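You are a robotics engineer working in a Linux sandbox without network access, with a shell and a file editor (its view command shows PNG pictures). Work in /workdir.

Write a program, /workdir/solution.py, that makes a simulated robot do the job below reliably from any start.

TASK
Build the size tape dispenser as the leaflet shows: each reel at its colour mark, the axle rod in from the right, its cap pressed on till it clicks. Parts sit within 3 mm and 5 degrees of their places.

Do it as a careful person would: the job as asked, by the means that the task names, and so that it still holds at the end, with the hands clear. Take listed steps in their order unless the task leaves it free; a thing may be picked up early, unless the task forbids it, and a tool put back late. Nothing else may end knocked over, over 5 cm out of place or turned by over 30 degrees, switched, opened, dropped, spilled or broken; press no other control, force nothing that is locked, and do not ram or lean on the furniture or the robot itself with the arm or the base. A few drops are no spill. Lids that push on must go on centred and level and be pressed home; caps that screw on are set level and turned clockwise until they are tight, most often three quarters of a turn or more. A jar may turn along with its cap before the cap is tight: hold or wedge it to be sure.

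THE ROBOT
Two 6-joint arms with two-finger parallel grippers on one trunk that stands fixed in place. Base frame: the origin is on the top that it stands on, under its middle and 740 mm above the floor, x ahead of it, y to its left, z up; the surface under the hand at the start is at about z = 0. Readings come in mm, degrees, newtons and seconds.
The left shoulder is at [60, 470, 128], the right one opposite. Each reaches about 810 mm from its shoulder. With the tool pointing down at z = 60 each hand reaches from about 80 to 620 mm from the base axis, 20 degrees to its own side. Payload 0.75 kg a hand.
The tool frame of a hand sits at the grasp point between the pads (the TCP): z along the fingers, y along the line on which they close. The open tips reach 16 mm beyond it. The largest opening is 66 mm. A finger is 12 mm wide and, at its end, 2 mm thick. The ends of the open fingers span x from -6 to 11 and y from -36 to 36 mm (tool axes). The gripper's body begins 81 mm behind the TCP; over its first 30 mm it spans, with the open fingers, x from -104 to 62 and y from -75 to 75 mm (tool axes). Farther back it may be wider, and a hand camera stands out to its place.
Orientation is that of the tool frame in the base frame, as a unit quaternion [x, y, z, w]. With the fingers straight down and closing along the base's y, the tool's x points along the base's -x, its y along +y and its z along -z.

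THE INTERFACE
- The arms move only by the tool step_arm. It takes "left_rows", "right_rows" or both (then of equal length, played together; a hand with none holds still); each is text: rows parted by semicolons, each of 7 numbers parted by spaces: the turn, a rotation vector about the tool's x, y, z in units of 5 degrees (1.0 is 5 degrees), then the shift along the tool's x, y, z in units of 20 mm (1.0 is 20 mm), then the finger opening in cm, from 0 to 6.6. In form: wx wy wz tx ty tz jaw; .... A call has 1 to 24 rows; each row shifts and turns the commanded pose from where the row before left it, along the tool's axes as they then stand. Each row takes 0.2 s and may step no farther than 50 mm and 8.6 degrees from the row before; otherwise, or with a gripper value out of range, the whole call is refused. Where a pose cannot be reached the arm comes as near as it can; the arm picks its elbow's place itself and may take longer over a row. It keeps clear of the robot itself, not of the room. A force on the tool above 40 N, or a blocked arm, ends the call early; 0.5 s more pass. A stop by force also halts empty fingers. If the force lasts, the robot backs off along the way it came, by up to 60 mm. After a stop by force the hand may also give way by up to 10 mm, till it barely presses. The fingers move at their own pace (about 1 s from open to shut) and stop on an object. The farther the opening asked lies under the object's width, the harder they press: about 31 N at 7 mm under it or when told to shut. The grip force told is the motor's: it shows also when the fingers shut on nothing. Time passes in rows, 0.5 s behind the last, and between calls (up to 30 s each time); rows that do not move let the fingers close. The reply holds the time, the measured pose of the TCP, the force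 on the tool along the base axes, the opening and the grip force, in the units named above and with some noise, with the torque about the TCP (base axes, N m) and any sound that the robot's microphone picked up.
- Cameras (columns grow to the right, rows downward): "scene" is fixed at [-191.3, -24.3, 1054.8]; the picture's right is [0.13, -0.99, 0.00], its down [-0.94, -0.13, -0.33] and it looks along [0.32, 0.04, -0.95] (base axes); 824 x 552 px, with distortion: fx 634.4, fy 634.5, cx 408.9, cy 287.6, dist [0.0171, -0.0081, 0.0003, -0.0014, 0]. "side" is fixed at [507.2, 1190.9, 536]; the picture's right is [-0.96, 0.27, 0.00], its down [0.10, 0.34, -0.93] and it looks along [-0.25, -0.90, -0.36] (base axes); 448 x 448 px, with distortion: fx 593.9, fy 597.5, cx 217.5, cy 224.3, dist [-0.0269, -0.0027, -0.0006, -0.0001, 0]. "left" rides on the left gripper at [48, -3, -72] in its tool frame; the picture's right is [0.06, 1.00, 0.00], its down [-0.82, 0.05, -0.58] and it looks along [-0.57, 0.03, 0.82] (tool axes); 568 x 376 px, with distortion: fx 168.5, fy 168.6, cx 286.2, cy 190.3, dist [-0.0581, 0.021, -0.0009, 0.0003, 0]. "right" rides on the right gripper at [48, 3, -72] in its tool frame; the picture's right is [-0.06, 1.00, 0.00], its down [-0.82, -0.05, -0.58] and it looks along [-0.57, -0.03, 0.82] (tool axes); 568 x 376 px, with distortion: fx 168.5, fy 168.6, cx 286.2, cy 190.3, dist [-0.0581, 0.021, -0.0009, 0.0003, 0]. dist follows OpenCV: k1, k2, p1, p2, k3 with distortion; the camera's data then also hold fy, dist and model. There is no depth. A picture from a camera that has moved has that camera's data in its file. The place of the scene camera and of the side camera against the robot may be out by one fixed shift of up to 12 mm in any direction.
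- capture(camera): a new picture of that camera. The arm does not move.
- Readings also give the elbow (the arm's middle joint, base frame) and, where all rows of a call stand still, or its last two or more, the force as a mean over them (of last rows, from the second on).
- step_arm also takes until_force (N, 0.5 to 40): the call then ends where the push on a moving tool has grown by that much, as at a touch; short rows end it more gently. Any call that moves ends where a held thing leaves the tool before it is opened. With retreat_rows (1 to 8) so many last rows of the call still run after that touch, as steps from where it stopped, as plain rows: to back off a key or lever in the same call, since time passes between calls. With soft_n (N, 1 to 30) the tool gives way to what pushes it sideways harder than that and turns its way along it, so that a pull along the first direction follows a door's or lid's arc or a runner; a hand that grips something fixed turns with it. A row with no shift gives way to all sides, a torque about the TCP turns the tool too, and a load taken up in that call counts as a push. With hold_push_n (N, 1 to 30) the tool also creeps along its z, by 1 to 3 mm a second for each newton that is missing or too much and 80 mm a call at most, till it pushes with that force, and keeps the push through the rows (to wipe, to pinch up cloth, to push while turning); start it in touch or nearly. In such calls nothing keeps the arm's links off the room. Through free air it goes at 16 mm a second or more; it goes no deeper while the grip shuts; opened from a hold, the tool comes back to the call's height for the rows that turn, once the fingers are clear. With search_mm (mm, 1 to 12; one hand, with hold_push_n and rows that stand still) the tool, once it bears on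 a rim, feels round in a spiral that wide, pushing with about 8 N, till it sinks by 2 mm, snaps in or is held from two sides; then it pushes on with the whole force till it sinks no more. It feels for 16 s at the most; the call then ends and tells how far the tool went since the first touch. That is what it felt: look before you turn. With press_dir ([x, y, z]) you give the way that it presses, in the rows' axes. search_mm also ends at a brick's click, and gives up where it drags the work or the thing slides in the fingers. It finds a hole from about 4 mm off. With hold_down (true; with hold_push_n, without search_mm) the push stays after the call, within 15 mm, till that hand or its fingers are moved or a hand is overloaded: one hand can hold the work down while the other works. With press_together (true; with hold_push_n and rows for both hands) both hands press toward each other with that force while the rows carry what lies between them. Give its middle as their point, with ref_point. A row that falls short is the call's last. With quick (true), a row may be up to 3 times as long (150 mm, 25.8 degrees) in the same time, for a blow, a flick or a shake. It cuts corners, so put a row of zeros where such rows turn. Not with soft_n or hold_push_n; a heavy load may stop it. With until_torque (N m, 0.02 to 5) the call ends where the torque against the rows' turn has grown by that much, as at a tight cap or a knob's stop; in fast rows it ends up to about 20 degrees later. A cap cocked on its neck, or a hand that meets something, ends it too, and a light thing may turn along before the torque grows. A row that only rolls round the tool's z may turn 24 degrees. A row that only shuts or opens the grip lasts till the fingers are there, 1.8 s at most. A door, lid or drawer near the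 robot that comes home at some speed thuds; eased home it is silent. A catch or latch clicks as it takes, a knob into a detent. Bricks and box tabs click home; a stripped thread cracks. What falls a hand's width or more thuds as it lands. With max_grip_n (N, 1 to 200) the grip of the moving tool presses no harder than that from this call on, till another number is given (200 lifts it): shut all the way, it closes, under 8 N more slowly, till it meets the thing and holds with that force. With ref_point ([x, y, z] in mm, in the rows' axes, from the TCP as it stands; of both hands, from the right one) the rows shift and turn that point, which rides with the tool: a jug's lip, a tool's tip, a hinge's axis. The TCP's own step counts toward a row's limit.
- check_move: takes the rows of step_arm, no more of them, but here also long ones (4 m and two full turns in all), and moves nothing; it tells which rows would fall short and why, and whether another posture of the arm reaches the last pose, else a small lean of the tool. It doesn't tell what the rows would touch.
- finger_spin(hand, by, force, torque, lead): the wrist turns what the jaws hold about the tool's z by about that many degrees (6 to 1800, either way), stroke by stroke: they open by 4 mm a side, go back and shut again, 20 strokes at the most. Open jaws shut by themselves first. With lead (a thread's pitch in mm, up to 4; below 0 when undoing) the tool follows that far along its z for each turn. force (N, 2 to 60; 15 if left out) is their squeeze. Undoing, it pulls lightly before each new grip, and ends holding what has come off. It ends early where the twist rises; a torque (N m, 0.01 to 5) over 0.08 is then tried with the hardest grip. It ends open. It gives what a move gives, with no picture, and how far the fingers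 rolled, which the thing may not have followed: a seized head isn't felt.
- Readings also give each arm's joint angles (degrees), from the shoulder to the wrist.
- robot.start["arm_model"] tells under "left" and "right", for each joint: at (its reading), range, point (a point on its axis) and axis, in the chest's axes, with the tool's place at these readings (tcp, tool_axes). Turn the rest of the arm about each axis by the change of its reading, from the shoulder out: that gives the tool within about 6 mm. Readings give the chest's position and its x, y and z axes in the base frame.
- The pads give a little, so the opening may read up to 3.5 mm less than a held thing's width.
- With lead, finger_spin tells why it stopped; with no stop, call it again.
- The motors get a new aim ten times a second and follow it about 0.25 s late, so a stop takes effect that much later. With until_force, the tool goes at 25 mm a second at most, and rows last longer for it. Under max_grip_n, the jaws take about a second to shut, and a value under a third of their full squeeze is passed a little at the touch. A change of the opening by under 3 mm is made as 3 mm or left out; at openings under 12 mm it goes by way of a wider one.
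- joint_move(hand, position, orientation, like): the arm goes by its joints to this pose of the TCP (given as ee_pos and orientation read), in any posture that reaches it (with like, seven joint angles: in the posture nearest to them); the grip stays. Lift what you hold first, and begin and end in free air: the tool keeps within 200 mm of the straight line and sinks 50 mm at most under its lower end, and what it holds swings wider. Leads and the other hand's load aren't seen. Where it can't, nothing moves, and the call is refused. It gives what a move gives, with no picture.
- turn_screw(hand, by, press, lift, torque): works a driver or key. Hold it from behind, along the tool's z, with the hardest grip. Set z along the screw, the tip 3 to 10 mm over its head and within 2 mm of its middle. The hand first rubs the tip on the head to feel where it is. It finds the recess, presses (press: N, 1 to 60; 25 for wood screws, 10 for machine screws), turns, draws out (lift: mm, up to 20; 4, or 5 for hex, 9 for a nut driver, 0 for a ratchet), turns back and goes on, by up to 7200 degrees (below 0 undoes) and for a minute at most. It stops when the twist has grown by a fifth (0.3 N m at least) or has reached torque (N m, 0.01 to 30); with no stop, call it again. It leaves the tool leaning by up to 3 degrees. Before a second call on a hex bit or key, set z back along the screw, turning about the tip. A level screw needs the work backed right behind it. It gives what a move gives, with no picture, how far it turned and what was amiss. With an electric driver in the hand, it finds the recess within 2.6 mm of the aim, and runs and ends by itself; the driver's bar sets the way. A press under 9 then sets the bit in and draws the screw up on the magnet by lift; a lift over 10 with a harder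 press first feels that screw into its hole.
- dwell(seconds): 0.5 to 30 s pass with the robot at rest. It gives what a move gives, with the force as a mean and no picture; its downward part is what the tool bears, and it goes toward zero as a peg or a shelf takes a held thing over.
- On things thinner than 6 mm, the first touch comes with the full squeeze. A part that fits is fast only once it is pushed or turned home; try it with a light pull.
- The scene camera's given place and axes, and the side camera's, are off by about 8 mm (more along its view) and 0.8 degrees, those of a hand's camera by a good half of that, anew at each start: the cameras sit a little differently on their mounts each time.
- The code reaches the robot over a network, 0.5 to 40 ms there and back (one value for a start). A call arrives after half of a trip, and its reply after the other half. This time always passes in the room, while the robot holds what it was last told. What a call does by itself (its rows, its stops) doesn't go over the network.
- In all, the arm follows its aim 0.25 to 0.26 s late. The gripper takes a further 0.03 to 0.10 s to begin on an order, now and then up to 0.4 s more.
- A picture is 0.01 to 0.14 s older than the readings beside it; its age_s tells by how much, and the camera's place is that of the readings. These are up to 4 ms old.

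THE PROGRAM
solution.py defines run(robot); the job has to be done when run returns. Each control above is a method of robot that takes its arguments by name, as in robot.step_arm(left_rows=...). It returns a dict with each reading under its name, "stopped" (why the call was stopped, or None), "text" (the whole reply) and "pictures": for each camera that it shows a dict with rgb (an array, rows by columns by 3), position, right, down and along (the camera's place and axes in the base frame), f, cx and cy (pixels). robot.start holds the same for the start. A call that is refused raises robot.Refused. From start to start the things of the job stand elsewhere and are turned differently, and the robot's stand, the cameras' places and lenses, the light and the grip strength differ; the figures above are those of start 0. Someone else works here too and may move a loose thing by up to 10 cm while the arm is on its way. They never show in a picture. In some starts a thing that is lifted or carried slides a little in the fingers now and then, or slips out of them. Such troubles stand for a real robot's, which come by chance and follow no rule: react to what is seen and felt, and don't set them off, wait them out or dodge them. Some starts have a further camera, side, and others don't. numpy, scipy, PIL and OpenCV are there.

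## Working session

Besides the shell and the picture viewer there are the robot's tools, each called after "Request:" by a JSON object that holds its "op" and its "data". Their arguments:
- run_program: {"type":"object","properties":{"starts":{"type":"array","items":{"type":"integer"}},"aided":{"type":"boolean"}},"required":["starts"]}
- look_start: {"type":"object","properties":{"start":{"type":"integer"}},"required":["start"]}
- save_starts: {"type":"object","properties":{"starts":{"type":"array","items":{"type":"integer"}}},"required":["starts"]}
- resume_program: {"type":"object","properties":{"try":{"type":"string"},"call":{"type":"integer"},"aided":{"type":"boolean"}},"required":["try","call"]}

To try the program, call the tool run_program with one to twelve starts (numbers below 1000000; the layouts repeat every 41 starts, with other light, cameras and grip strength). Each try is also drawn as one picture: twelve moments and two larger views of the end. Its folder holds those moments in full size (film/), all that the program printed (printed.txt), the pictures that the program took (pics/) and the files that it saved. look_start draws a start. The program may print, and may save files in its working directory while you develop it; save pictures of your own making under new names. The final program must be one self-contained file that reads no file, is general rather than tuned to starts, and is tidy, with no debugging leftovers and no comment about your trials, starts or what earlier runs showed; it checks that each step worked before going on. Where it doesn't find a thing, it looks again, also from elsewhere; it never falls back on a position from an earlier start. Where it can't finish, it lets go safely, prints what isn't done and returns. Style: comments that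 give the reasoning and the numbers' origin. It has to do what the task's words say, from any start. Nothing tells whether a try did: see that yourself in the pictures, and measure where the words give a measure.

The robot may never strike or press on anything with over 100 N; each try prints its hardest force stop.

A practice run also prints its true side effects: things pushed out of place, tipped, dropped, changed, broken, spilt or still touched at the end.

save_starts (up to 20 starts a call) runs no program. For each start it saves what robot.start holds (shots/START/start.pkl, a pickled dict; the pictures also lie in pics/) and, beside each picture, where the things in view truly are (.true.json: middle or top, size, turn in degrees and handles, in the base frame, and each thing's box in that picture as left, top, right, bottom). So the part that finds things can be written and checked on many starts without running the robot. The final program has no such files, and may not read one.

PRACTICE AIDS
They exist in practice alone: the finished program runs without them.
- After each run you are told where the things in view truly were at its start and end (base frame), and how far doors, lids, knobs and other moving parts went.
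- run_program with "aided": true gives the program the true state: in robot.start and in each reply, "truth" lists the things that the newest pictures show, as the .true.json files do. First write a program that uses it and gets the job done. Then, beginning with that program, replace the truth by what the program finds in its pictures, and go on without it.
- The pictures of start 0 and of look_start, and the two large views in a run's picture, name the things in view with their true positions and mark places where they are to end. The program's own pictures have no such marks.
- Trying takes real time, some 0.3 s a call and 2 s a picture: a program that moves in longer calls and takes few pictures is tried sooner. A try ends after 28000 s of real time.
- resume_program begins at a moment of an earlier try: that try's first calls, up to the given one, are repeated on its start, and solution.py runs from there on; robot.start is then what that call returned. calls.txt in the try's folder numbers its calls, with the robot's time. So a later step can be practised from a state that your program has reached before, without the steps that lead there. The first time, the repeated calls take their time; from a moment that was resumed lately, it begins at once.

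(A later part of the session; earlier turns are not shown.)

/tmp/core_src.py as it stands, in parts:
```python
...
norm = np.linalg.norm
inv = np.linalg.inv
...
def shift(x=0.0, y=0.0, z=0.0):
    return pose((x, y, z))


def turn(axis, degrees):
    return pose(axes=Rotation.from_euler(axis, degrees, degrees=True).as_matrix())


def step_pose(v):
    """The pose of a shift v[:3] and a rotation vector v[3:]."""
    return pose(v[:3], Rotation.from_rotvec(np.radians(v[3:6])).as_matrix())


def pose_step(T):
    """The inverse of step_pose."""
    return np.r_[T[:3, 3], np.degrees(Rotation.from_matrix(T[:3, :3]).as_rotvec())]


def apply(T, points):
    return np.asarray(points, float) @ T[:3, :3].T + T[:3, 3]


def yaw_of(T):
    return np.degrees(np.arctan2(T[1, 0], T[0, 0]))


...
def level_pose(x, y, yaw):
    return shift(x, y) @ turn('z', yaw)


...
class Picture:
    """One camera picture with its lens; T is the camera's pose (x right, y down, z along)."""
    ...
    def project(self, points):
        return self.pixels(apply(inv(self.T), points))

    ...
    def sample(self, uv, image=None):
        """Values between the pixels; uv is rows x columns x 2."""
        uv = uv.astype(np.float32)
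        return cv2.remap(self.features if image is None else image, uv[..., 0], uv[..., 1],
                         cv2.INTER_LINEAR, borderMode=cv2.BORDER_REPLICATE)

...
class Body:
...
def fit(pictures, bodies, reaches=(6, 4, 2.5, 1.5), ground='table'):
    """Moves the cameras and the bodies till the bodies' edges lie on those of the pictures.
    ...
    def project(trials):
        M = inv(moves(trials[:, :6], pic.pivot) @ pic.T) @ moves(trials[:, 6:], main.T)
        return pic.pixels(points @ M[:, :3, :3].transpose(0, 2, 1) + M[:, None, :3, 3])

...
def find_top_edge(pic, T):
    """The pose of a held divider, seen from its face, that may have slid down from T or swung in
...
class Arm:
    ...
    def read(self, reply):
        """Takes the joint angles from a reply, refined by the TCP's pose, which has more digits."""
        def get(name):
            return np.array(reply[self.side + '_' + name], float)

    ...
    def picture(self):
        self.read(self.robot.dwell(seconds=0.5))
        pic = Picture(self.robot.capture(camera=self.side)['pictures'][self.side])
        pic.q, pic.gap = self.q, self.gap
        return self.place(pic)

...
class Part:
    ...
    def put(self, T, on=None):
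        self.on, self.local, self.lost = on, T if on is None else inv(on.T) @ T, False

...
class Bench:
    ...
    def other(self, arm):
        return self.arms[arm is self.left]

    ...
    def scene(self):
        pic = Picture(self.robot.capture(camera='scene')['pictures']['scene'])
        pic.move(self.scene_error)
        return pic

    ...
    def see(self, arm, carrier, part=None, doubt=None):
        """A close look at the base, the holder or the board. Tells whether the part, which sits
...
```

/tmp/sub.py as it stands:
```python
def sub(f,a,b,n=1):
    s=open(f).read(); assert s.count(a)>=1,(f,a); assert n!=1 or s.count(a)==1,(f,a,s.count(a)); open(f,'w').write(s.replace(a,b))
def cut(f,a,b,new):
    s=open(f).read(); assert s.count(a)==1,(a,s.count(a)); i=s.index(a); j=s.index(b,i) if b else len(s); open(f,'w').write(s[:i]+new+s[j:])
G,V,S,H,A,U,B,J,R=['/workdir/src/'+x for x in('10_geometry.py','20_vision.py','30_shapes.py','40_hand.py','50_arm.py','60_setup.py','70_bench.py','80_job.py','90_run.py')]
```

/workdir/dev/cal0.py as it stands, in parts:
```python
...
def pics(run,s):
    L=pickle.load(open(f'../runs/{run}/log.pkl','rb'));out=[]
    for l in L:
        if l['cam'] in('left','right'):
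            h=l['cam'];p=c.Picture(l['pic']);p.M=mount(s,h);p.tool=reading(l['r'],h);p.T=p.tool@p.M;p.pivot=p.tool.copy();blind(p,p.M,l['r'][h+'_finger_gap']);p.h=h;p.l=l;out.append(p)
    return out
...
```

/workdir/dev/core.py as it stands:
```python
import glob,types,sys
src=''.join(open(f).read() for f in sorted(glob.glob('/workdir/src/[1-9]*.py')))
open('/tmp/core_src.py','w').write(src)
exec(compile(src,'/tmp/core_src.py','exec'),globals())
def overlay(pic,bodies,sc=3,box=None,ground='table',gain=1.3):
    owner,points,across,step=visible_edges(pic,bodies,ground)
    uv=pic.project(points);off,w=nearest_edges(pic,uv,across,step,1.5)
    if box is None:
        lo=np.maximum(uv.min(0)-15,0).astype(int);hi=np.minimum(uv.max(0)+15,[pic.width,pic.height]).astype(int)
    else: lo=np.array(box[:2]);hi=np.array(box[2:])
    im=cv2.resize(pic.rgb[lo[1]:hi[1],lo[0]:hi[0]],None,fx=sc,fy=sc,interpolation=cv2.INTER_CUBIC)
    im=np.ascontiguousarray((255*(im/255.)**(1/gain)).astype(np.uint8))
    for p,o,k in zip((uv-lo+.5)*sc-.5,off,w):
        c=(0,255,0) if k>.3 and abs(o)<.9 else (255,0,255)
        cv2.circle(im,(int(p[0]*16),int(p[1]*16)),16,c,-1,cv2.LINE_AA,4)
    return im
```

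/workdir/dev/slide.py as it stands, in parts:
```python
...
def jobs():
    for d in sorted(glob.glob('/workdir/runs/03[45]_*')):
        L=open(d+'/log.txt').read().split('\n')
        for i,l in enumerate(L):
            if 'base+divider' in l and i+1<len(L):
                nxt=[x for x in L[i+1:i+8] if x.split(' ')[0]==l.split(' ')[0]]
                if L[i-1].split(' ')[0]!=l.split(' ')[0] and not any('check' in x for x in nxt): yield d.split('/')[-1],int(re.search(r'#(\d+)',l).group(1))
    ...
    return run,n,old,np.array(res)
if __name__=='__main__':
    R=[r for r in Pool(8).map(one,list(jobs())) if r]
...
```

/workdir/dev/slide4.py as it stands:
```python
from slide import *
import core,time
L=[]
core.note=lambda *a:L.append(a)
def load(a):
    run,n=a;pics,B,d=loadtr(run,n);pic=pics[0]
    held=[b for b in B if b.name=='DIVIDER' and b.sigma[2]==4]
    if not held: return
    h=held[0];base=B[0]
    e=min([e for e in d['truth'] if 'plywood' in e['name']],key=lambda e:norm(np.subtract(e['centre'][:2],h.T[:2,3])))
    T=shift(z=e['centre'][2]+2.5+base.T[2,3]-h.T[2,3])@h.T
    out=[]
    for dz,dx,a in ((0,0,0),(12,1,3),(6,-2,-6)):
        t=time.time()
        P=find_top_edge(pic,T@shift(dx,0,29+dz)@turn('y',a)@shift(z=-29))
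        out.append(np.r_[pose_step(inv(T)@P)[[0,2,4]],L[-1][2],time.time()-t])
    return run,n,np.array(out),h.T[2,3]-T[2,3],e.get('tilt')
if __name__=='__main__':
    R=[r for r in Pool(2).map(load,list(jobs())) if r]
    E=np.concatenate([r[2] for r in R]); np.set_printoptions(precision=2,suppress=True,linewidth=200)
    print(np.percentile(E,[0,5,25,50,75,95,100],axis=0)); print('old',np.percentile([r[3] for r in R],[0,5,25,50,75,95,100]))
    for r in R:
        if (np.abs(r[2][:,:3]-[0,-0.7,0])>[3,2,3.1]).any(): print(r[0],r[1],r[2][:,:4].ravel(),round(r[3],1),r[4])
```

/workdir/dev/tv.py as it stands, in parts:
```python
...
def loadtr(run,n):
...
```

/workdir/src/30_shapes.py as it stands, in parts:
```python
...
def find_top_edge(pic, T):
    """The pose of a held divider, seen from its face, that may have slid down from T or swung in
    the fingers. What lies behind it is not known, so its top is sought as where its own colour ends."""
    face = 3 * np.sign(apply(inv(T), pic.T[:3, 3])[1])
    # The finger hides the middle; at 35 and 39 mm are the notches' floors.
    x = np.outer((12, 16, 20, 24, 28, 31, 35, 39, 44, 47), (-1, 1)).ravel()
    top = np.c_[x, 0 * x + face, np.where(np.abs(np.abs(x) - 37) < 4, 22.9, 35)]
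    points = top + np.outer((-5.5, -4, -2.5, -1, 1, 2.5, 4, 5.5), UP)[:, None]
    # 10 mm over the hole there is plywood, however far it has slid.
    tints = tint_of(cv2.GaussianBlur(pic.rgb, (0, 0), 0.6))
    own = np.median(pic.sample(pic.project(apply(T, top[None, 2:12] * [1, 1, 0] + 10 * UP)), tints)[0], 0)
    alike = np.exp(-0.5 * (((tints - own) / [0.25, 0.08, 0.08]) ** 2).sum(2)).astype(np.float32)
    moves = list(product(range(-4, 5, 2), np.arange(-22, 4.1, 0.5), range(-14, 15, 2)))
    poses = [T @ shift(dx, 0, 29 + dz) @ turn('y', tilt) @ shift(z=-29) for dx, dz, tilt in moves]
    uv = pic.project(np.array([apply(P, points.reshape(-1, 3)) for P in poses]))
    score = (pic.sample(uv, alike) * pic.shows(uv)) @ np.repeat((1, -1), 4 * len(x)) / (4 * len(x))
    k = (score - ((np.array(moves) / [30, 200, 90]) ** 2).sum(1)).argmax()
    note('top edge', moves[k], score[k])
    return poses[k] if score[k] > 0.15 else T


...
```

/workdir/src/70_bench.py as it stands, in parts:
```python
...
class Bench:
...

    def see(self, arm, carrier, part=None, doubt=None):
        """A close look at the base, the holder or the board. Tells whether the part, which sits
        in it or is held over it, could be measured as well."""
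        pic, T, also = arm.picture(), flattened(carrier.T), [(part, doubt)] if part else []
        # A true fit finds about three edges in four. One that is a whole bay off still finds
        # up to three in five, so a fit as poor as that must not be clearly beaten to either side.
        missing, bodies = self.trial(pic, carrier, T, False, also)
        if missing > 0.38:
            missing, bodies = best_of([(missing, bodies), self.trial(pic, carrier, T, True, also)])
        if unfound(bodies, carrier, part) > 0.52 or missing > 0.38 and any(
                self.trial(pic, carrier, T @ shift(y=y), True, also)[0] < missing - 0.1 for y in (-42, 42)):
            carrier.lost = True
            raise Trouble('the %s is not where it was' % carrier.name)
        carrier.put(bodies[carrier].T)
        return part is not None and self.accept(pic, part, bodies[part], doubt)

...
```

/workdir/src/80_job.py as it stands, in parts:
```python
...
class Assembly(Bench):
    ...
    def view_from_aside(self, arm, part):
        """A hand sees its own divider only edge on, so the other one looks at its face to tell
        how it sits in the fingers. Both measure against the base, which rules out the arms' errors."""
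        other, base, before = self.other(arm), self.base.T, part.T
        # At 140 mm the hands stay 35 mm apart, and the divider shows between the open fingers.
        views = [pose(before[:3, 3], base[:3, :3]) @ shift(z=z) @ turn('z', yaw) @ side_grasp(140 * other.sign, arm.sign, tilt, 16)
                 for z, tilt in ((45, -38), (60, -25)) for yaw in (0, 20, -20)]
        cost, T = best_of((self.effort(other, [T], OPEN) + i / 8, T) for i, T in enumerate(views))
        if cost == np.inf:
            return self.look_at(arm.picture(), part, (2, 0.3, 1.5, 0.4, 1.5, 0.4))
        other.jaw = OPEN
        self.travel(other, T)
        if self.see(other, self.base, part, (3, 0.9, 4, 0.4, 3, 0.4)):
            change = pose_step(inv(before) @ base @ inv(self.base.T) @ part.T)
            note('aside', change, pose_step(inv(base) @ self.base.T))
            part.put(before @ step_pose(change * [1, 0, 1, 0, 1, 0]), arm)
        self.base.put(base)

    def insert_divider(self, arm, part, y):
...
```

View /workdir/v/a.png

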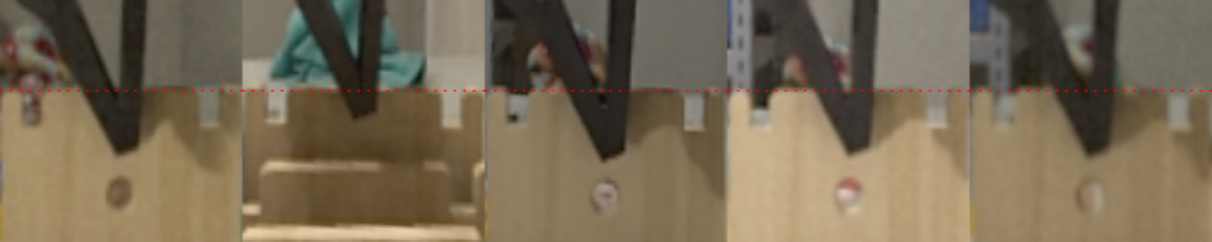

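```bash
cd /workdir/dev; python - <<'E'
exec(open('/tmp/sub.py').read())
sub(S,'''    alike = np.exp(-0.5 * (((tints - own) / [0.25, 0.08, 0.08]) ** 2).sum(2)).astype(np.float32)
''','''    # The hand's shadow darkens it, and that must not pass for its edge.
    unlike = (tints - own + [0.15, 0, 0]) / [0.45, 0.08, 0.08]
    alike = np.exp(-0.5 * (unlike ** 2).sum(2)).astype(np.float32)
''')
E
python slide4.py
```

```text
[[-2.28 -2.87 -8.    0.35  0.1 ]
 [-1.27 -1.96 -4.    0.44  0.11]
 [-0.29 -1.48 -1.    0.5   0.15]
 [ 0.   -1.   -0.    0.53  0.16]
 [ 0.8  -0.75  0.    0.57  0.18]
 [ 1.84 -0.26  1.    0.63  0.22]
 [ 4.04  1.02  3.    0.7   0.27]]
old [-7.05 -3.36 -0.61  0.42  1.58 11.64 16.21]
034_start59 63 [ 2.02 -1.43 -4.    0.49  2.82 -1.37 -5.    0.5   2.8  -1.18 -4.    0.51] -2.3 7
034_start62 67 [ 0.02 -0.43 -4.    0.52  0.85 -0.77 -5.    0.5  -1.29 -0.6  -4.    0.51] -7.0 6
034_start67 60 [ 2.02 -0.93 -4.    0.49  1.84 -0.94 -3.    0.54  0.81 -1.39 -4.    0.52] 4.5 4
034_start67 63 [ 2.02 -1.43 -4.    0.53  1.84 -0.94 -3.    0.54  0.81 -1.39 -4.    0.52] 1.2 7
034_start67 74 [ 2.02 -0.93 -4.    0.49  0.82 -1.27 -5.    0.51  0.75 -0.89 -4.    0.51] -1.8 7
034_start67 76 [ 0.02 -1.43 -4.    0.51  0.82 -1.27 -5.    0.53  1.87 -1.8  -6.    0.51] -3.4 7
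034_start68 70 [-0.   -2.5  -0.    0.5  -1.28 -2.87 -1.    0.53 -1.11 -2.45  0.    0.54] -0.2 1
035_start71 64 [ 3.03 -1.84 -6.    0.54  3.83 -1.27 -7.    0.6   1.87 -1.8  -6.    0.6 ] -0.1 7
035_start72 100 [ 1.01 -1.48 -2.    0.6   1.81 -1.44 -3.    0.59  2.85 -1.68 -4.    0.57] 12.0 8
035_start72 109 [ 2.02 -0.93 -4.    0.59  1.84 -0.94 -3.    0.57  0.75 -0.89 -4.    0.58] 11.1 7
035_start73 66 [ 3.03 -1.34 -6.    0.56  0.82 -1.27 -5.    0.6   1.82 -1.3  -6.    0.63] 0.2 7
035_start75 69 [ 2.02 -1.43 -4.    0.5   2.85 -0.87 -5.    0.54  2.8  -1.18 -4.    0.52] -1.0 7
035_start75 72 [ 4.04 -1.22 -8.    0.5   1.8  -1.66 -7.    0.48  2.87 -1.67 -8.    0.51] -4.3 7
```

```bash
cd /workdir/runs; grep -n -B22 -A14 '#63 ' 034_start59/log.txt | cut -c1-170; grep -n -B10 -A14 '#64 ' 035_start71/log.txt | cut -c1-170
```

```text
139-[168 299s]   #58 holder+divider HOL397/89 DIV163/96 DIV80/90
140-[168 299s] fit divider 0.96 [-0.26  0.08  0.38 -0.17  0.21 -0.09]
141-[174 305s] took divider 5.10
142-[181 313s]   #59 base+divider BAS287/74 DIV88/72 DIV134/88 DIV136/59 DIV76/43
143-[181 313s] fit divider 0.43 [ 0.   -0.11 -0.    0.12  0.    0.23]
144-[184 320s]   #60 base+divider BAS195/71 DIV189/90 DIV124/97 DIV93/89 DIV63/92
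145-[184 320s] fit divider 0.92 [-0.38  0.28 -0.74 -0.02  0.49 -0.  ]
146-[184 320s] aside [-0.65 -0.06 -0.59 -0.03  0.67 -0.05] [ 0.55  0.35 -0.17  0.01 -0.18  0.05]
147-[188 326s] miss [ 1.49 -0.89 11.09 -0.07 -0.24 -0.04]
148-[189 327s]   pressed 2.00 9.74
149-[190 328s]   pressed 2.00 9.51
150-[191 329s]   pressed 3.30 9.24
151-[192 331s]   pressed 4.60 7.39
152-[193 332s]   pressed 4.60 6.42
153-[194 333s]   pressed 4.60 5.16
154-[195 334s]   pressed 4.60 4.88
155-[196 335s]   pressed 5.90 4.77
156-[196 335s] stuck [-1.56 -1.23  4.77 -0.28  0.2  -0.18]
157-[199 337s]   #61 base+divider BAS297/75 DIV91/75 DIV133/87 DIV115/54 DIV71/25
158-[199 337s] fit divider 0.25 [ 0.    0.06  0.   -0.05 -0.   -0.03]
159-[204 343s]   #62 base+divider BAS275/74 DIV87/70 DIV135/86 DIV133/58 DIV72/29
160-[204 343s] fit divider 0.29 [ 0.    0.06  0.   -0.06 -0.   -0.03]
161:[207 346s]   #63 base+divider BAS194/72 DIV192/92 DIV126/100 DIV100/79 DIV59/74
162-[207 346s] fit divider 0.75 [ 1.61 -0.03 -1.15  0.   -3.03  0.  ]
163-[207 346s] aside [ 1.36 -0.1  -1.2  -0.04 -2.95 -0.07] [ 0.41  0.12  0.01  0.04 -0.08  0.07]
164-[213 354s] miss [ 0.33 -0.68 12.22 -0.27 -0.33 -0.1 ]
165-[214 355s]   pressed 2.00 9.46
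166-[215 356s]   pressed 2.00 7.87
167-[216 357s]   pressed 2.00 6.22
168-[217 359s]   pressed 2.00 6.03
169-[218 360s]   pressed 3.30 5.14
170-[219 361s]   pressed 3.30 4.99
171-[220 362s]   pressed 4.60 4.22
172-[221 363s]   pressed 5.90 3.92
173-[221 363s] stuck [-2.68 -0.38  3.92 -0.16  0.12 -0.12]
174-[224 365s]   #64 base+divider BAS355/76 DIV97/74 DIV159/75 DIV116/49 DIV63/38
175-[224 365s] fit divider 0.38 [ 0.    0.08  0.   -0.09 -0.   -0.  ]
140-[154 277s] miss [ 0.68 -0.26 10.49  0.07 -0.36 -0.07]
141-[155 278s]   pressed 2.00 8.78
142-[156 279s]   pressed 2.00 8.30
143-[157 280s]   pressed 3.30 6.19
144-[158 282s]   pressed 3.30 6.17
145-[159 283s]   pressed 4.60 6.12
146-[160 284s]   pressed 5.90 6.09
147-[160 284s] stuck [-3.01 -1.48  6.09 -0.01 -0.41 -0.55]
148-[163 286s]   #63 base+divider BAS493/77 DIV164/85 DIV141/71 DIV84/28
149-[163 286s] fit divider 0.29 [ 0.   -0.1  -0.    0.09 -0.    0.15]
150:[166 289s]   #64 base+divider BAS189/75 DIV163/88 DIV108/68 DIV59/44
151-[166 289s]   #65 divider DIV63/66
152-[166 289s] wider divider [ 2.13  1.86 -1.1   0.02 -6.23  0.07]
153-[166 289s] fit divider 0.67 [ 3.44  1.89 -1.09  0.02 -7.82  0.06]
154-[166 289s] aside [ 2.9   1.68 -1.13 -0.19 -7.7   0.09] [ 0.69  0.48  0.04  0.21 -0.12 -0.01]
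155-[169 293s] miss [-1.05 -0.1  10.29  0.05 -0.12  0.05]
156-[170 294s]   pressed 2.00 9.14
157-[171 295s]   pressed 2.00 8.57
158-[172 297s]   pressed 3.30 6.86
159-[173 298s]   pressed 3.30 5.66
160-[174 299s]   pressed 3.30 4.48
161-[175 300s]   pressed 3.30 4.08
162-[176 301s]   pressed 4.60 3.97
163-[177 302s]   pressed 5.90 3.96
164-[177 302s] stuck [ 3.66  0.69  3.96 -0.26 -0.41  0.15]
```

```bash
cd /workdir/dev; python - <<'E'
exec(open('/tmp/sub.py').read())
sub(S,'''    # The finger hides the middle; at 35 and 39 mm are the notches' floors.
''','''    # The finger hides the middle; at 35 and 39 mm are the notches' floors. The blur takes 1 mm off the edge.
''')
sub(S,"< 4, 22.9, 35)]","< 4, 22.9, 35) - 1]")
sub(B,'''    def see(self, arm, carrier, part=None, doubt=None):''','''    def see(self, arm, carrier, part=None, doubt=None, pic=None):''')
sub(B,"pic, T, also = arm.picture(), flattened","pic, T, also = pic or arm.picture(), flattened")
sub(J,'''        if self.see(other, self.base, part, (3, 0.9, 4, 0.4, 3, 0.4)):
            change = pose_step(inv(before) @ base @ inv(self.base.T) @ part.T)
            note('aside', change, pose_step(inv(base) @ self.base.T))
            part.put(before @ step_pose(change * [1, 0, 1, 0, 1, 0]), arm)
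        self.base.put(base)
''','''        pic = other.picture()
        part.put(find_top_edge(pic, before), arm)
        self.see(other, self.base, part, (3, 0.9, 0.9, 0.4, 2, 0.4), pic)
        change = pose_step(inv(before) @ base @ inv(self.base.T) @ part.T)
        note('aside', change, pose_step(inv(base) @ self.base.T))
        part.put(before @ step_pose(change * [1, 0, 1, 0, 1, 0]), arm)
        self.base.put(base)
''')
E
cat > slide5.py <<'E'
from slide import *
import core,time
def load(a):
    run,n=a;pics,B,d=loadtr(run,n);pic=pics[0]
    held=[b for b in B if b.name=='DIVIDER' and b.sigma[2]==4]
    if not held: return
    h=held[0];base=B[0]
    e=min([e for e in d['truth'] if 'plywood' in e['name']],key=lambda e:norm(np.subtract(e['centre'][:2],h.T[:2,3])))
    T=shift(z=e['centre'][2]+2.5+base.T[2,3]-h.T[2,3])@h.T
    out=[];m0=h.match
    for b in B:
        if b is not h: b.used=False;b.sigma=np.zeros(6)
    def true(P):
        c=apply(inv(base.T),apply(P,(0,0,-2.5)))
        tb=[t for t in d['truth'] if 'walnut' in t['name'] or 'base' in t['name']][0]
        ct=apply(inv(level_pose(*tb['centre'][:2],yaw_of(base.T))),e['centre'])
        return (c-ct)[0],(c-ct)[2],abs(pose_step(inv(base.T)@P)[4])-e.get('tilt',0)
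    o=true(h.T)
    for dz,dx,a in ((0,0,0),(12,1,3)):
        h.T=find_top_edge(pic,T@shift(dx,0,29+dz)@turn('y',a)@shift(z=-29)); f=true(h.T)
        h.sigma=np.array((3,0.9,0.9,0.4,2,0.4)); fit([pic],B,(7,5,3,2,1.5))
        out.append(np.r_[o,m0,f,true(h.T),h.match])
    return run,n,np.array(out)
note=lambda *a:None
core.note=note
if __name__=='__main__':
    R=[r for r in Pool(2).map(load,list(jobs())) if r]
    E=np.concatenate([r[2] for r in R]); np.set_printoptions(precision=2,suppress=True,linewidth=200)
    print(np.percentile(E,[0,5,25,50,75,95,100],axis=0))
E
python slide5.py
```

```text
[[-3.99 -6.62 -6.82  0.23 -2.3  -1.81 -1.84 -2.45 -1.74 -1.82  0.35]
 [-1.88 -3.29 -4.12  0.34 -1.62 -0.88 -0.91 -1.21 -0.97 -0.9   0.54]
 [-0.76 -0.57 -0.85  0.61 -0.66 -0.4  -0.41 -0.51 -0.43 -0.52  0.66]
 [-0.24  0.44 -0.23  0.73 -0.02  0.04  0.18 -0.03  0.03  0.09  0.75]
 [ 0.19  1.59  0.19  0.81  0.58  0.48  0.77  0.38  0.43  0.43  0.83]
 [ 0.86 12.01  0.63  0.91  1.36  1.16  1.45  1.03  1.04  1.03  0.9 ]
 [ 1.59 16.24  1.33  0.94  2.72  2.07  2.41  1.59  2.02  1.91  0.95]]
```

```bash
cd /workdir/runs; for d in 035_start7{0,1,2,3,4,6,7}; do echo "== $d"; grep -E "TROUBLE|DROPPED|^\S+ \S+ spot (rod|.* reel)|checkpoint surveyed" $d/log.txt | tail -n 12 | cut -c1-150; done; ls 035_start76
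```

```text
== 035_start70
[700 1063s] DROPPED rod [ 307.92 -409.53  115.74]
[703 1065s] spot rod 0.97 (array([ 209., -437.,   13.]), -79, np.False_)
[703 1065s] checkpoint surveyed
[732 1138s] TROUBLE there is no room to grasp the rod
[735 1142s] checkpoint surveyed
[764 1213s] TROUBLE there is no room to grasp the rod
[767 1217s] checkpoint surveyed
[796 1288s] TROUBLE there is no room to grasp the rod
[799 1292s] checkpoint surveyed
[828 1362s] TROUBLE there is no room to grasp the rod
[831 1366s] checkpoint surveyed
[860 1435s] TROUBLE there is no room to grasp the rod
== 035_start71
[671 1115s] spot yellow reel 0.85 None
[675 1126s] spot yellow reel 0.85 None
[679 1137s] spot yellow reel 0.85 None
[683 1147s] spot yellow reel 0.85 None
[687 1154s] spot yellow reel 0.85 None
[690 1158s] spot yellow reel 0.85 None
[693 1163s] spot yellow reel 0.85 None
[697 1169s] spot yellow reel 0.85 None
[700 1174s] spot yellow reel 0.85 None
[703 1179s] spot yellow reel 0.85 None
[703 1179s] checkpoint surveyed
[721 1208s] TROUBLE the yellow reel is nowhere to be seen
== 035_start72
[978 1504s] spot green reel 0.85 None
[982 1512s] spot green reel 0.85 None
[986 1521s] spot green reel 0.85 None
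[990 1530s] spot green reel 0.85 None
[994 1538s] spot green reel 0.85 None
[997 1541s] spot green reel 0.85 None
[1001 1547s] spot green reel 0.85 None
[1004 1551s] spot green reel 0.85 None
[1008 1557s] spot green reel 0.85 None
[1012 1562s] spot green reel 0.85 None
[1012 1562s] checkpoint surveyed
[1034 1604s] TROUBLE the green reel is nowhere to be seen
== 035_start73
[662 1027s] spot red reel 0.85 None
[665 1032s] spot red reel 0.85 None
[668 1037s] spot red reel 0.85 None
[671 1041s] spot red reel 0.85 None
[675 1048s] spot red reel 0.85 None
[678 1052s] spot red reel 0.85 None
[682 1060s] spot red reel 0.85 None
[686 1066s] spot red reel 0.85 None
[689 1069s] spot red reel 0.85 None
[692 1075s] spot red reel 0.85 None
[692 1075s] checkpoint surveyed
[707 1104s] TROUBLE the red reel is nowhere to be seen
== 035_start74
[618 970s] spot rod 0.85 None
[618 970s] spot rod 0.85 (array([303., 516.,  16.]), 105, np.False_)
[618 970s] checkpoint surveyed
[645 1028s] TROUBLE there is no room to grasp the rod
[649 1041s] checkpoint surveyed
[676 1092s] TROUBLE there is no room to grasp the rod
[680 1104s] checkpoint surveyed
[707 1156s] TROUBLE there is no room to grasp the rod
[711 1169s] checkpoint surveyed
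[738 1220s] TROUBLE there is no room to grasp the rod
[742 1233s] checkpoint surveyed
[769 1285s] TROUBLE there is no room to grasp the rod
== 035_start76
[563 884s] DROPPED rod [ 323.63 -279.45  119.09]
[566 888s] spot rod 0.85 (array([ 194., -422.,   12.]), -76, np.False_)
[566 888s] checkpoint surveyed
[593 942s] TROUBLE there is no room to grasp the rod
[597 954s] checkpoint surveyed
[624 1006s] TROUBLE there is no room to grasp the rod
[628 1018s] checkpoint surveyed
[655 1070s] TROUBLE there is no room to grasp the rod
[659 1082s] checkpoint surveyed
[686 1133s] TROUBLE there is no room to grasp the rod
[690 1145s] checkpoint surveyed
[717 1196s] TROUBLE there is no room to grasp the rod
== 035_start77
[621 941s] DROPPED rod [ 298.   -413.44  118.05]
[624 944s] spot rod 0.92 (array([ 195., -419.,   11.]), -88, np.False_)
[624 944s] checkpoint surveyed
[651 999s] TROUBLE there is no room to grasp the rod
[655 1012s] checkpoint surveyed
[682 1065s] TROUBLE there is no room to grasp the rod
[686 1078s] checkpoint surveyed
[713 1130s] TROUBLE there is no room to grasp the rod
[717 1143s] checkpoint surveyed
[744 1195s] TROUBLE there is no room to grasp the rod
[748 1207s] checkpoint surveyed
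[775 1260s] TROUBLE there is no room to grasp the rod
calls.txt
cp_0059_surveyed.pkl
cp_0096_divider.pkl
cp_0133_divider.pkl
cp_0167_divider.pkl
cp_0199_divider.pkl
cp_0233_divider.pkl
cp_0316_red.pkl
cp_0373_yellow.pkl
cp_0395_surveyed.pkl
cp_0398_divider.pkl
cp_0401_divider.pkl
cp_0404_divider.pkl
cp_0407_divider.pkl
cp_0410_divider.pkl
cp_0413_red.pkl
cp_0416_yellow.pkl
cp_0489_green.pkl
cp_0546_blue.pkl
cp_0566_surveyed.pkl
cp_0569_divider.pkl
cp_0572_divider.pkl
cp_0575_divider.pkl
cp_0578_divider.pkl
cp_0581_divider.pkl
cp_0584_red.pkl
cp_0587_yellow.pkl
cp_0590_green.pkl
cp_0593_blue.pkl
cp_0597_surveyed.pkl
cp_0600_divider.pkl
cp_0603_divider.pkl
cp_0606_divider.pkl
cp_0609_divider.pkl
cp_0612_divider.pkl
cp_0615_red.pkl
cp_0618_yellow.pkl
cp_0621_green.pkl
cp_0624_blue.pkl
cp_0628_surveyed.pkl
cp_0631_divider.pkl
cp_0634_divider.pkl
cp_0637_divider.pkl
cp_0640_divider.pkl
cp_0643_divider.pkl
cp_0646_red.pkl
cp_0649_yellow.pkl
cp_0652_green.pkl
cp_0655_blue.pkl
cp_0659_surveyed.pkl
cp_0662_divider.pkl
cp_0665_divider.pkl
cp_0668_divider.pkl
cp_0671_divider.pkl
cp_0674_divider.pkl
cp_0677_red.pkl
cp_0680_yellow.pkl
cp_0683_green.pkl
cp_0686_blue.pkl
cp_0690_surveyed.pkl
cp_0693_divider.pkl
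cp_0696_divider.pkl
cp_0699_divider.pkl
cp_0702_divider.pkl
cp_0705_divider.pkl
cp_0708_red.pkl
cp_0711_yellow.pkl
cp_0714_green.pkl
cp_0717_blue.pkl
end.pkl
film
film.png
log.txt
pics
printed.txt
solution.py
tr
```

```bash
cd /workdir/dev; cat > t.py <<'E'
from core import *
import pickle
ims=[]
for s in (70,74,76,77):
    tr=pickle.load(open('/workdir/runs/035_start%d/end.pkl'%s,'rb'))
    print(s,[(e['name'],e['centre'],e.get('yaw'),e.get('tilt')) for e in tr if any(k in e['name'] for k in ('rod','axle','board'))])
    f=sorted(glob.glob('/workdir/runs/035_start%d/pics/*scene.png'%s))[-1]
    ims.append(cv2.imread(f)[130:500,60:824])
cv2.imwrite('/workdir/v/a.png',np.concatenate([np.concatenate(ims[:2],1),np.concatenate(ims[2:],1)]))
E
python t.py
```

```text
70 [('axle rod', [349.0, -406.0, 30.0], -86.0, 90)]
74 [('axle rod', [328.0, -411.0, 25.0], -133.0, 82)]
76 [('axle rod', [387.0, -235.0, 16.0], 7.0, 93)]
77 [('axle rod', [348.0, -412.0, 28.0], -87.0, 88)]
```

View /workdir/v/a.png

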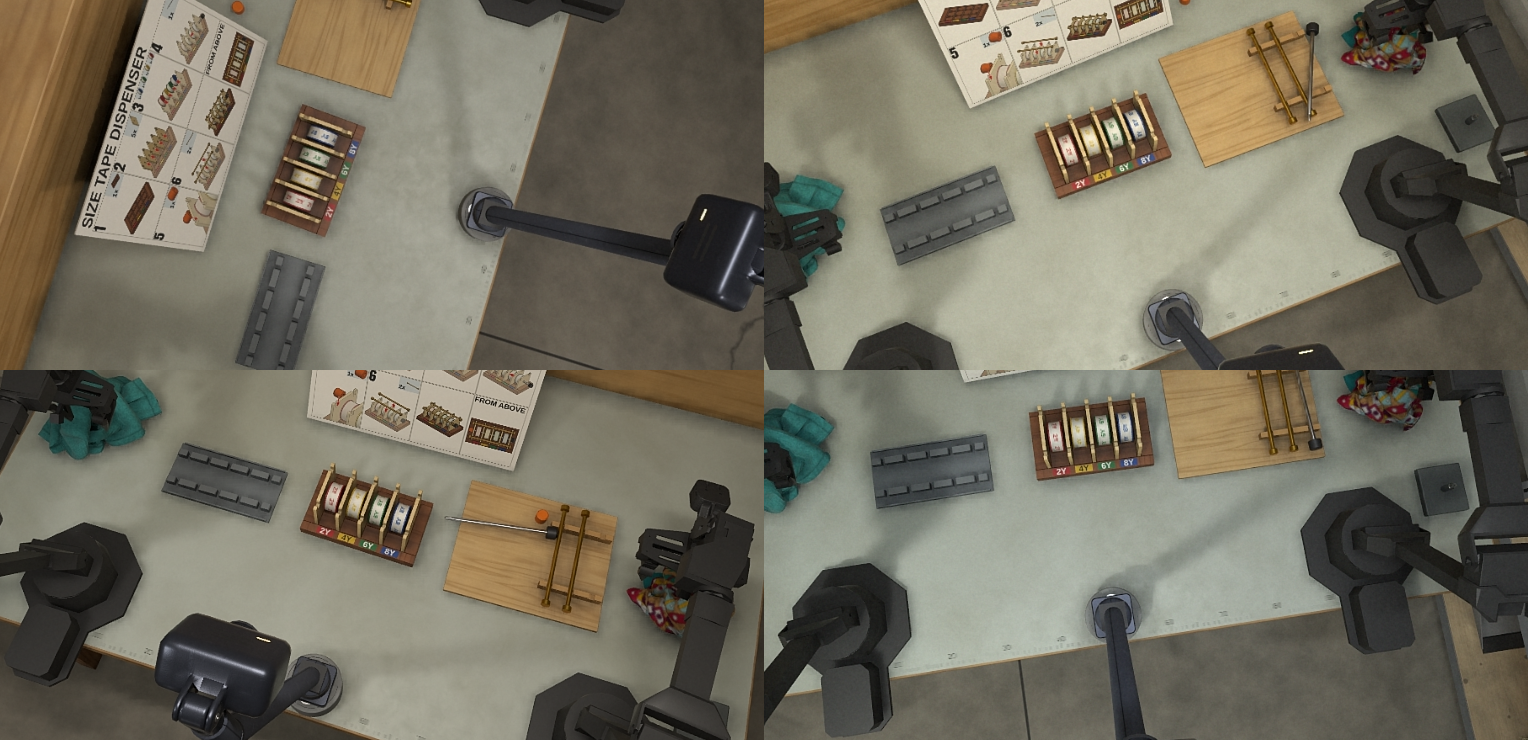

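```bash
cd /workdir/runs; for p in 02{0,1,2,3,4,5,6,7,8,9} 03{0,1,2,3,4}; do n=$(ls -d ${p}_* 2>/dev/null | wc -l); echo "$p n=$n: $(grep -h -E 'TROUBLE' ${p}_*/log.txt 2>/dev/null | sed 's/.*TROUBLE //' | sed 's/[0-9.]\+/N/g' | cut -c1-60 | sort | uniq -c | tr '\n' ';' | tr -s ' ')"; done; grep -H DROPPED 0[23][0-4,6-9]_*/log.txt | cut -c1-120 | head -20; grep -H 'wider' 03[2-5]_*/log.txt | cut -c1-130 | head -40
```

```text
020 n=1:  1 the base is not where it was;
021 n=1:  1 there is no room to grasp the cap;
022 n=1:  1 the base is not where it was;
023 n=1: 
024 n=1: 
025 n=1: 
026 n=8:  2 the base is not where it was; 1 the cap is not where it was; 1 there is no free place for the cap;
027 n=1: 
028 n=2:  1 the rod does not sit right;
029 n=12:  7 a divider sits askew on the rod; 11 the base is not where it was; 4 the base is nowhere to be seen; 1 the blue reel does not sit right; 1 the cap is not where it was; 4 the divider does not enter its slot; 3 the divider does not sit right; 1 the green reel does not sit right; 2 the green reel is not where it was; 3 the green reel is nowhere to be seen; 1 the left arm was stopped: stopped in row N (left hand): the ; 1 the red reel is not where it was; 1 the right arm was stopped: stopped in row N (right hand): th; 3 the rod does not sit right; 2 the rod is blocked N mm in; 19 the rod is not seen in the dividers; 6 the roller does not sit right; 2 the views of the base do not agree, as if it had been moved; 1 the yellow reel does not sit right; 5 there is no room to grasp the cap;
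030 n=2:  1 the right arm was stopped: stopped in row N (right hand): th; 2 the roller does not sit right;
031 n=2:  1 the base is not where it was;
032 n=8:  1 the blue reel does not sit right; 3 the cap does not snap on; 1 the divider does not sit right; 6 the holder is not where it was; 1 the left arm was stopped: stopped in row N (left hand): the ; 2 the right arm did not get where it was sent; 1 the right arm was stopped: stopped in row N (right hand): th; 6 the rod does not sit right; 2 the roller does not sit right; 1 there is no room to grasp the cap;
033 n=1: 
034 n=12:  2 the base is not where it was; 1 the board is not where it was; 2 the cap was not between the fingers; 1 the green reel does not sit right; 1 the views of the base do not agree, as if it had been moved; 6 there is no free place for the cap;
029_start44/log.txt:[412 582s] DROPPED green reel [ 181.5  -222.96   59.35]
029_start52/log.txt:[386 542s] DROPPED red reel [184.97 227.92  96.19]
032_start44/log.txt:[229 360s] wider divider [-0.27  1.37 -7.51  0.03  0.74 -0.17]
032_start44/log.txt:[841 1218s] wider roller [-1.44  0.48  0.73 -0.55 -0.   -0.76]
032_start48/log.txt:[818 1159s] wider roller [-0.73  0.56 -2.31  1.29 -0.01 -0.56]
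032_start48/log.txt:[850 1206s] wider roller [ 0.42  1.42 -4.71 -1.32  0.01  0.28]
032_start59/log.txt:[555 807s] wider rod [ 0.02 -2.05 -4.14 -7.14 -0.   -0.43]
032_start59/log.txt:[1445 2176s] wider cap [ 0.02  1.05  1.04  8.21  0.05 -2.24]
034_start51/log.txt:[351 546s] wider yellow reel [ 0.17 -8.51  1.27  3.33  0.    1.51]
034_start51/log.txt:[755 1123s] wider roller [-0.52 -0.86  4.23 -6.13 -0.   -0.49]
034_start60/log.txt:[658 1007s] wider rod [-0.52 -0.02 -0.12 -0.05 -0.   -0.14]
034_start60/log.txt:[670 1023s] wider cap [ 0.37  9.72 -3.45 -2.87 -0.03 -0.51]
034_start64/log.txt:[225 385s] wider divider [  0.34   0.86 -15.13  -0.02  -0.07   0.29]
034_start66/log.txt:[784 1167s] wider roller [-1.11 -0.64  1.36 -0.58 -0.01 -0.77]
034_start67/log.txt:[864 1284s] wider roller [-0.96  2.02 -1.01  0.04 -0.01 -0.42]
034_start69/log.txt:[229 408s] wider divider [ 0.85  1.31 -9.48 -0.01 -2.38 -0.01]
035_start71/log.txt:[151 273s] wider divider [ 0.01  1.26 -5.25  0.05  0.4  -0.44]
035_start71/log.txt:[166 289s] wider divider [ 2.13  1.86 -1.1   0.02 -6.23  0.07]
035_start75/log.txt:[252 402s] wider divider [ 2.83  0.55  3.54 -0.01 -7.24 -0.14]
035_start75/log.txt:[421 632s] wider yellow reel [-0.05  2.09 -7.37  2.14 -0.03  0.05]
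035_start75/log.txt:[1037 1766s] wider roller [-1.37  0.19  2.01 -1.29 -0.01 -1.13]
```

```bash
cd /workdir/dev; cat > t.py <<'E'
from core import *
import pickle
ims=[]
for s in (71,72,73):
    tr=pickle.load(open('/workdir/runs/035_start%d/end.pkl'%s,'rb'))
    print(s,[(e['name'],e['centre'],e.get('yaw'),e.get('tilt')) for e in tr if any(k in e['name'] for k in ('reel','tape','base'))])
    f=sorted(glob.glob('/workdir/runs/035_start%d/pics/*scene.png'%s))[-1]
    ims.append(cv2.imread(f))
ims.append(cv2.resize(ims[2][150:426,150:562],None,fx=2,fy=2))
cv2.imwrite('/workdir/v/a.png',np.concatenate([np.concatenate(ims[:2],1),np.concatenate(ims[2:],1)]))
E
python t.py; cd ../runs; grep -E "DROPPED|forced" 035_start7[123]/log.txt | cut -c1-170; grep -A8 DROPPED 035_start73/log.txt | cut -c1-150
```

```text
71 [('tape dispenser base', [328.0, 17.0, 14.0], -84.0, 0), ('size tape reel', [326.0, 81.0, 49.0], -174.0, 90), ('size tape reel', [331.0, 38.0, 50.0], -174.0, 90), ('size tape reel', [330.0, -178.0, 20.0], 141.0, 0), ('size tape reel', [94.0, -234.0, 12.0], -29.0, 0)]
72 [('tape dispenser base', [278.0, 48.0, 14.0], -109.0, 0), ('size tape reel', [303.0, 107.0, 49.0], -19.0, 90), ('size tape reel', [288.0, 66.0, 49.0], 161.0, 90), ('size tape reel', [275.0, 27.0, 50.0], -19.0, 90), ('size tape reel', [213.0, -225.0, 20.0], 29.0, 0)]
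73 [('tape dispenser base', [337.0, 0.0, 14.0], -90.0, 0), ('size tape reel', [270.0, 135.0, 28.0], 0.0, 90), ('size tape reel', [96.0, -121.0, 12.0], -154.0, 0), ('size tape reel', [359.0, -198.0, 20.0], -10.0, 0), ('size tape reel', [111.0, -318.0, 12.0], 163.0, 0)]
035_start71/log.txt:[415 627s] TROUBLE the left arm was stopped: forced drop of yellow reel
035_start71/log.txt:[416 629s] DROPPED yellow reel [330.93  40.01  96.13]
035_start72/log.txt:[702 1002s] TROUBLE the right arm was stopped: forced drop of green reel
035_start72/log.txt:[704 1006s] DROPPED green reel [278.6   25.48 103.71]
035_start73/log.txt:[431 629s] TROUBLE the left arm was stopped: forced drop of red reel
035_start73/log.txt:[432 631s] DROPPED red reel [272.03 136.09 148.92]
[432 631s] DROPPED red reel [272.03 136.09 148.92]
[436 638s]   #102 red reel red42/26
[436 638s]   hint red reel 0.13 0.21 [303.  80.  30.] 162 False
[436 638s]   #103 red reel red62/20
[436 638s]   hint red reel 0.10 0.18 [276.  46.  23.] -175 False
[436 638s] spot red reel 0.85 None
[436 638s]   #104 red reel red67/49
[436 638s]   hint red reel 0.32 0.43 [ 346. -496.   26.] 180 False
[436 638s]   #105 red reel red43/25
```

View /workdir/v/a.png

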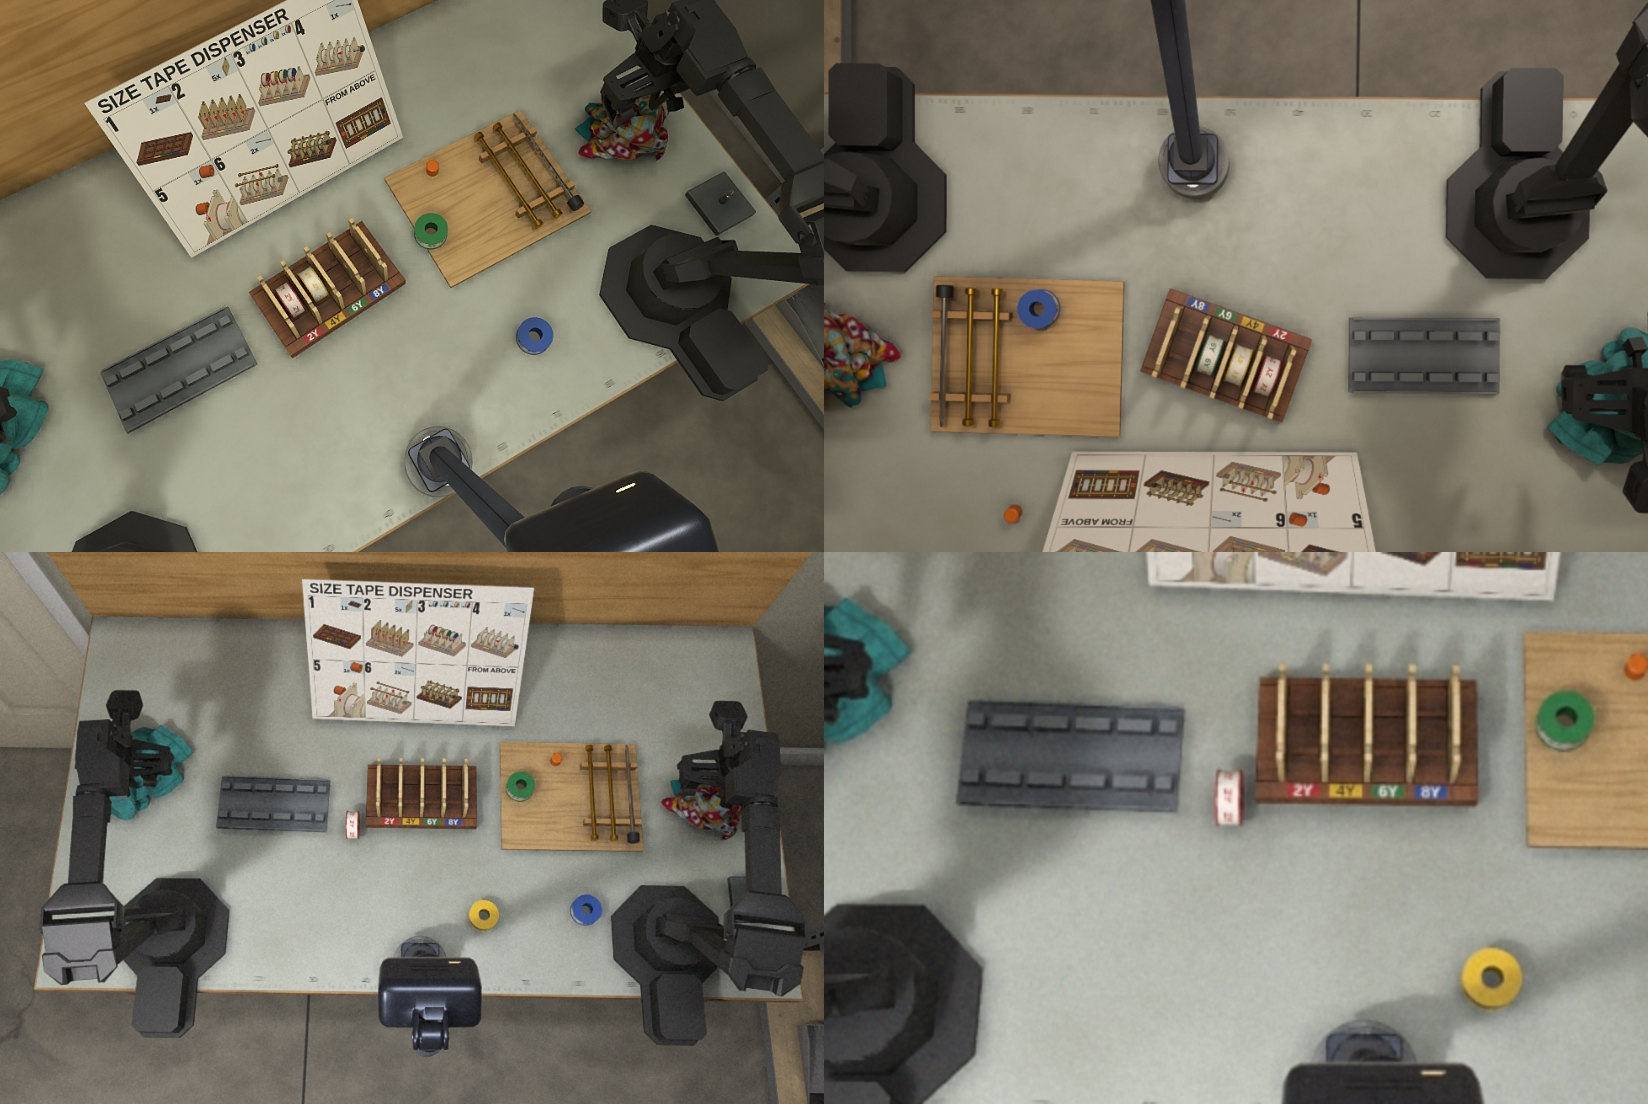

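```bash
cd /workdir/dev; ls ../runs/035_start76/pics | tail -5; ls ../runs/035_start76/pics/*scene*; cat > t.py <<'E'
from core import *
import pickle,json
def load(f):
    d=json.load(open(f[:-4]+'.json')); d['rgb']=cv2.imread(f)[...,::-1].copy(); return Picture(d)
ims=[]
for s,c in ((76,(387,-235,16)),(74,(328,-411,25)),(70,(349,-406,30)),(73,(270,135,28))):
    f=sorted(glob.glob('/workdir/runs/035_start%d/pics/*scene.png'%s))[-1]
    p=load(f)
    st=np.arange(-130,130,0.7)
    g=np.stack(np.meshgrid(c[0]-st,c[1]-st,[c[2]],indexing='ij'),-1)[:,:,0]
    ims.append(p.sample(p.project(g),p.rgb))
cv2.imwrite('/workdir/v/a.png',np.concatenate(ims,1)[...,::-1])
E
python t.py
```

```text
766_right.png
769_right.json
769_right.png
774_scene.json
774_scene.png
../runs/035_start76/pics/000_scene.json
../runs/035_start76/pics/000_scene.png
../runs/035_start76/pics/008_scene.json
../runs/035_start76/pics/008_scene.png
../runs/035_start76/pics/075_scene.json
../runs/035_start76/pics/075_scene.png
../runs/035_start76/pics/076_scene.json
../runs/035_start76/pics/076_scene.png
../runs/035_start76/pics/437_scene.json
../runs/035_start76/pics/437_scene.png
../runs/035_start76/pics/614_scene.json
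../runs/035_start76/pics/614_scene.png
../runs/035_start76/pics/646_scene.json
../runs/035_start76/pics/646_scene.png
../runs/035_start76/pics/678_scene.json
../runs/035_start76/pics/678_scene.png
../runs/035_start76/pics/710_scene.json
../runs/035_start76/pics/710_scene.png
../runs/035_start76/pics/742_scene.json
../runs/035_start76/pics/742_scene.png
../runs/035_start76/pics/774_scene.json
../runs/035_start76/pics/774_scene.png
```

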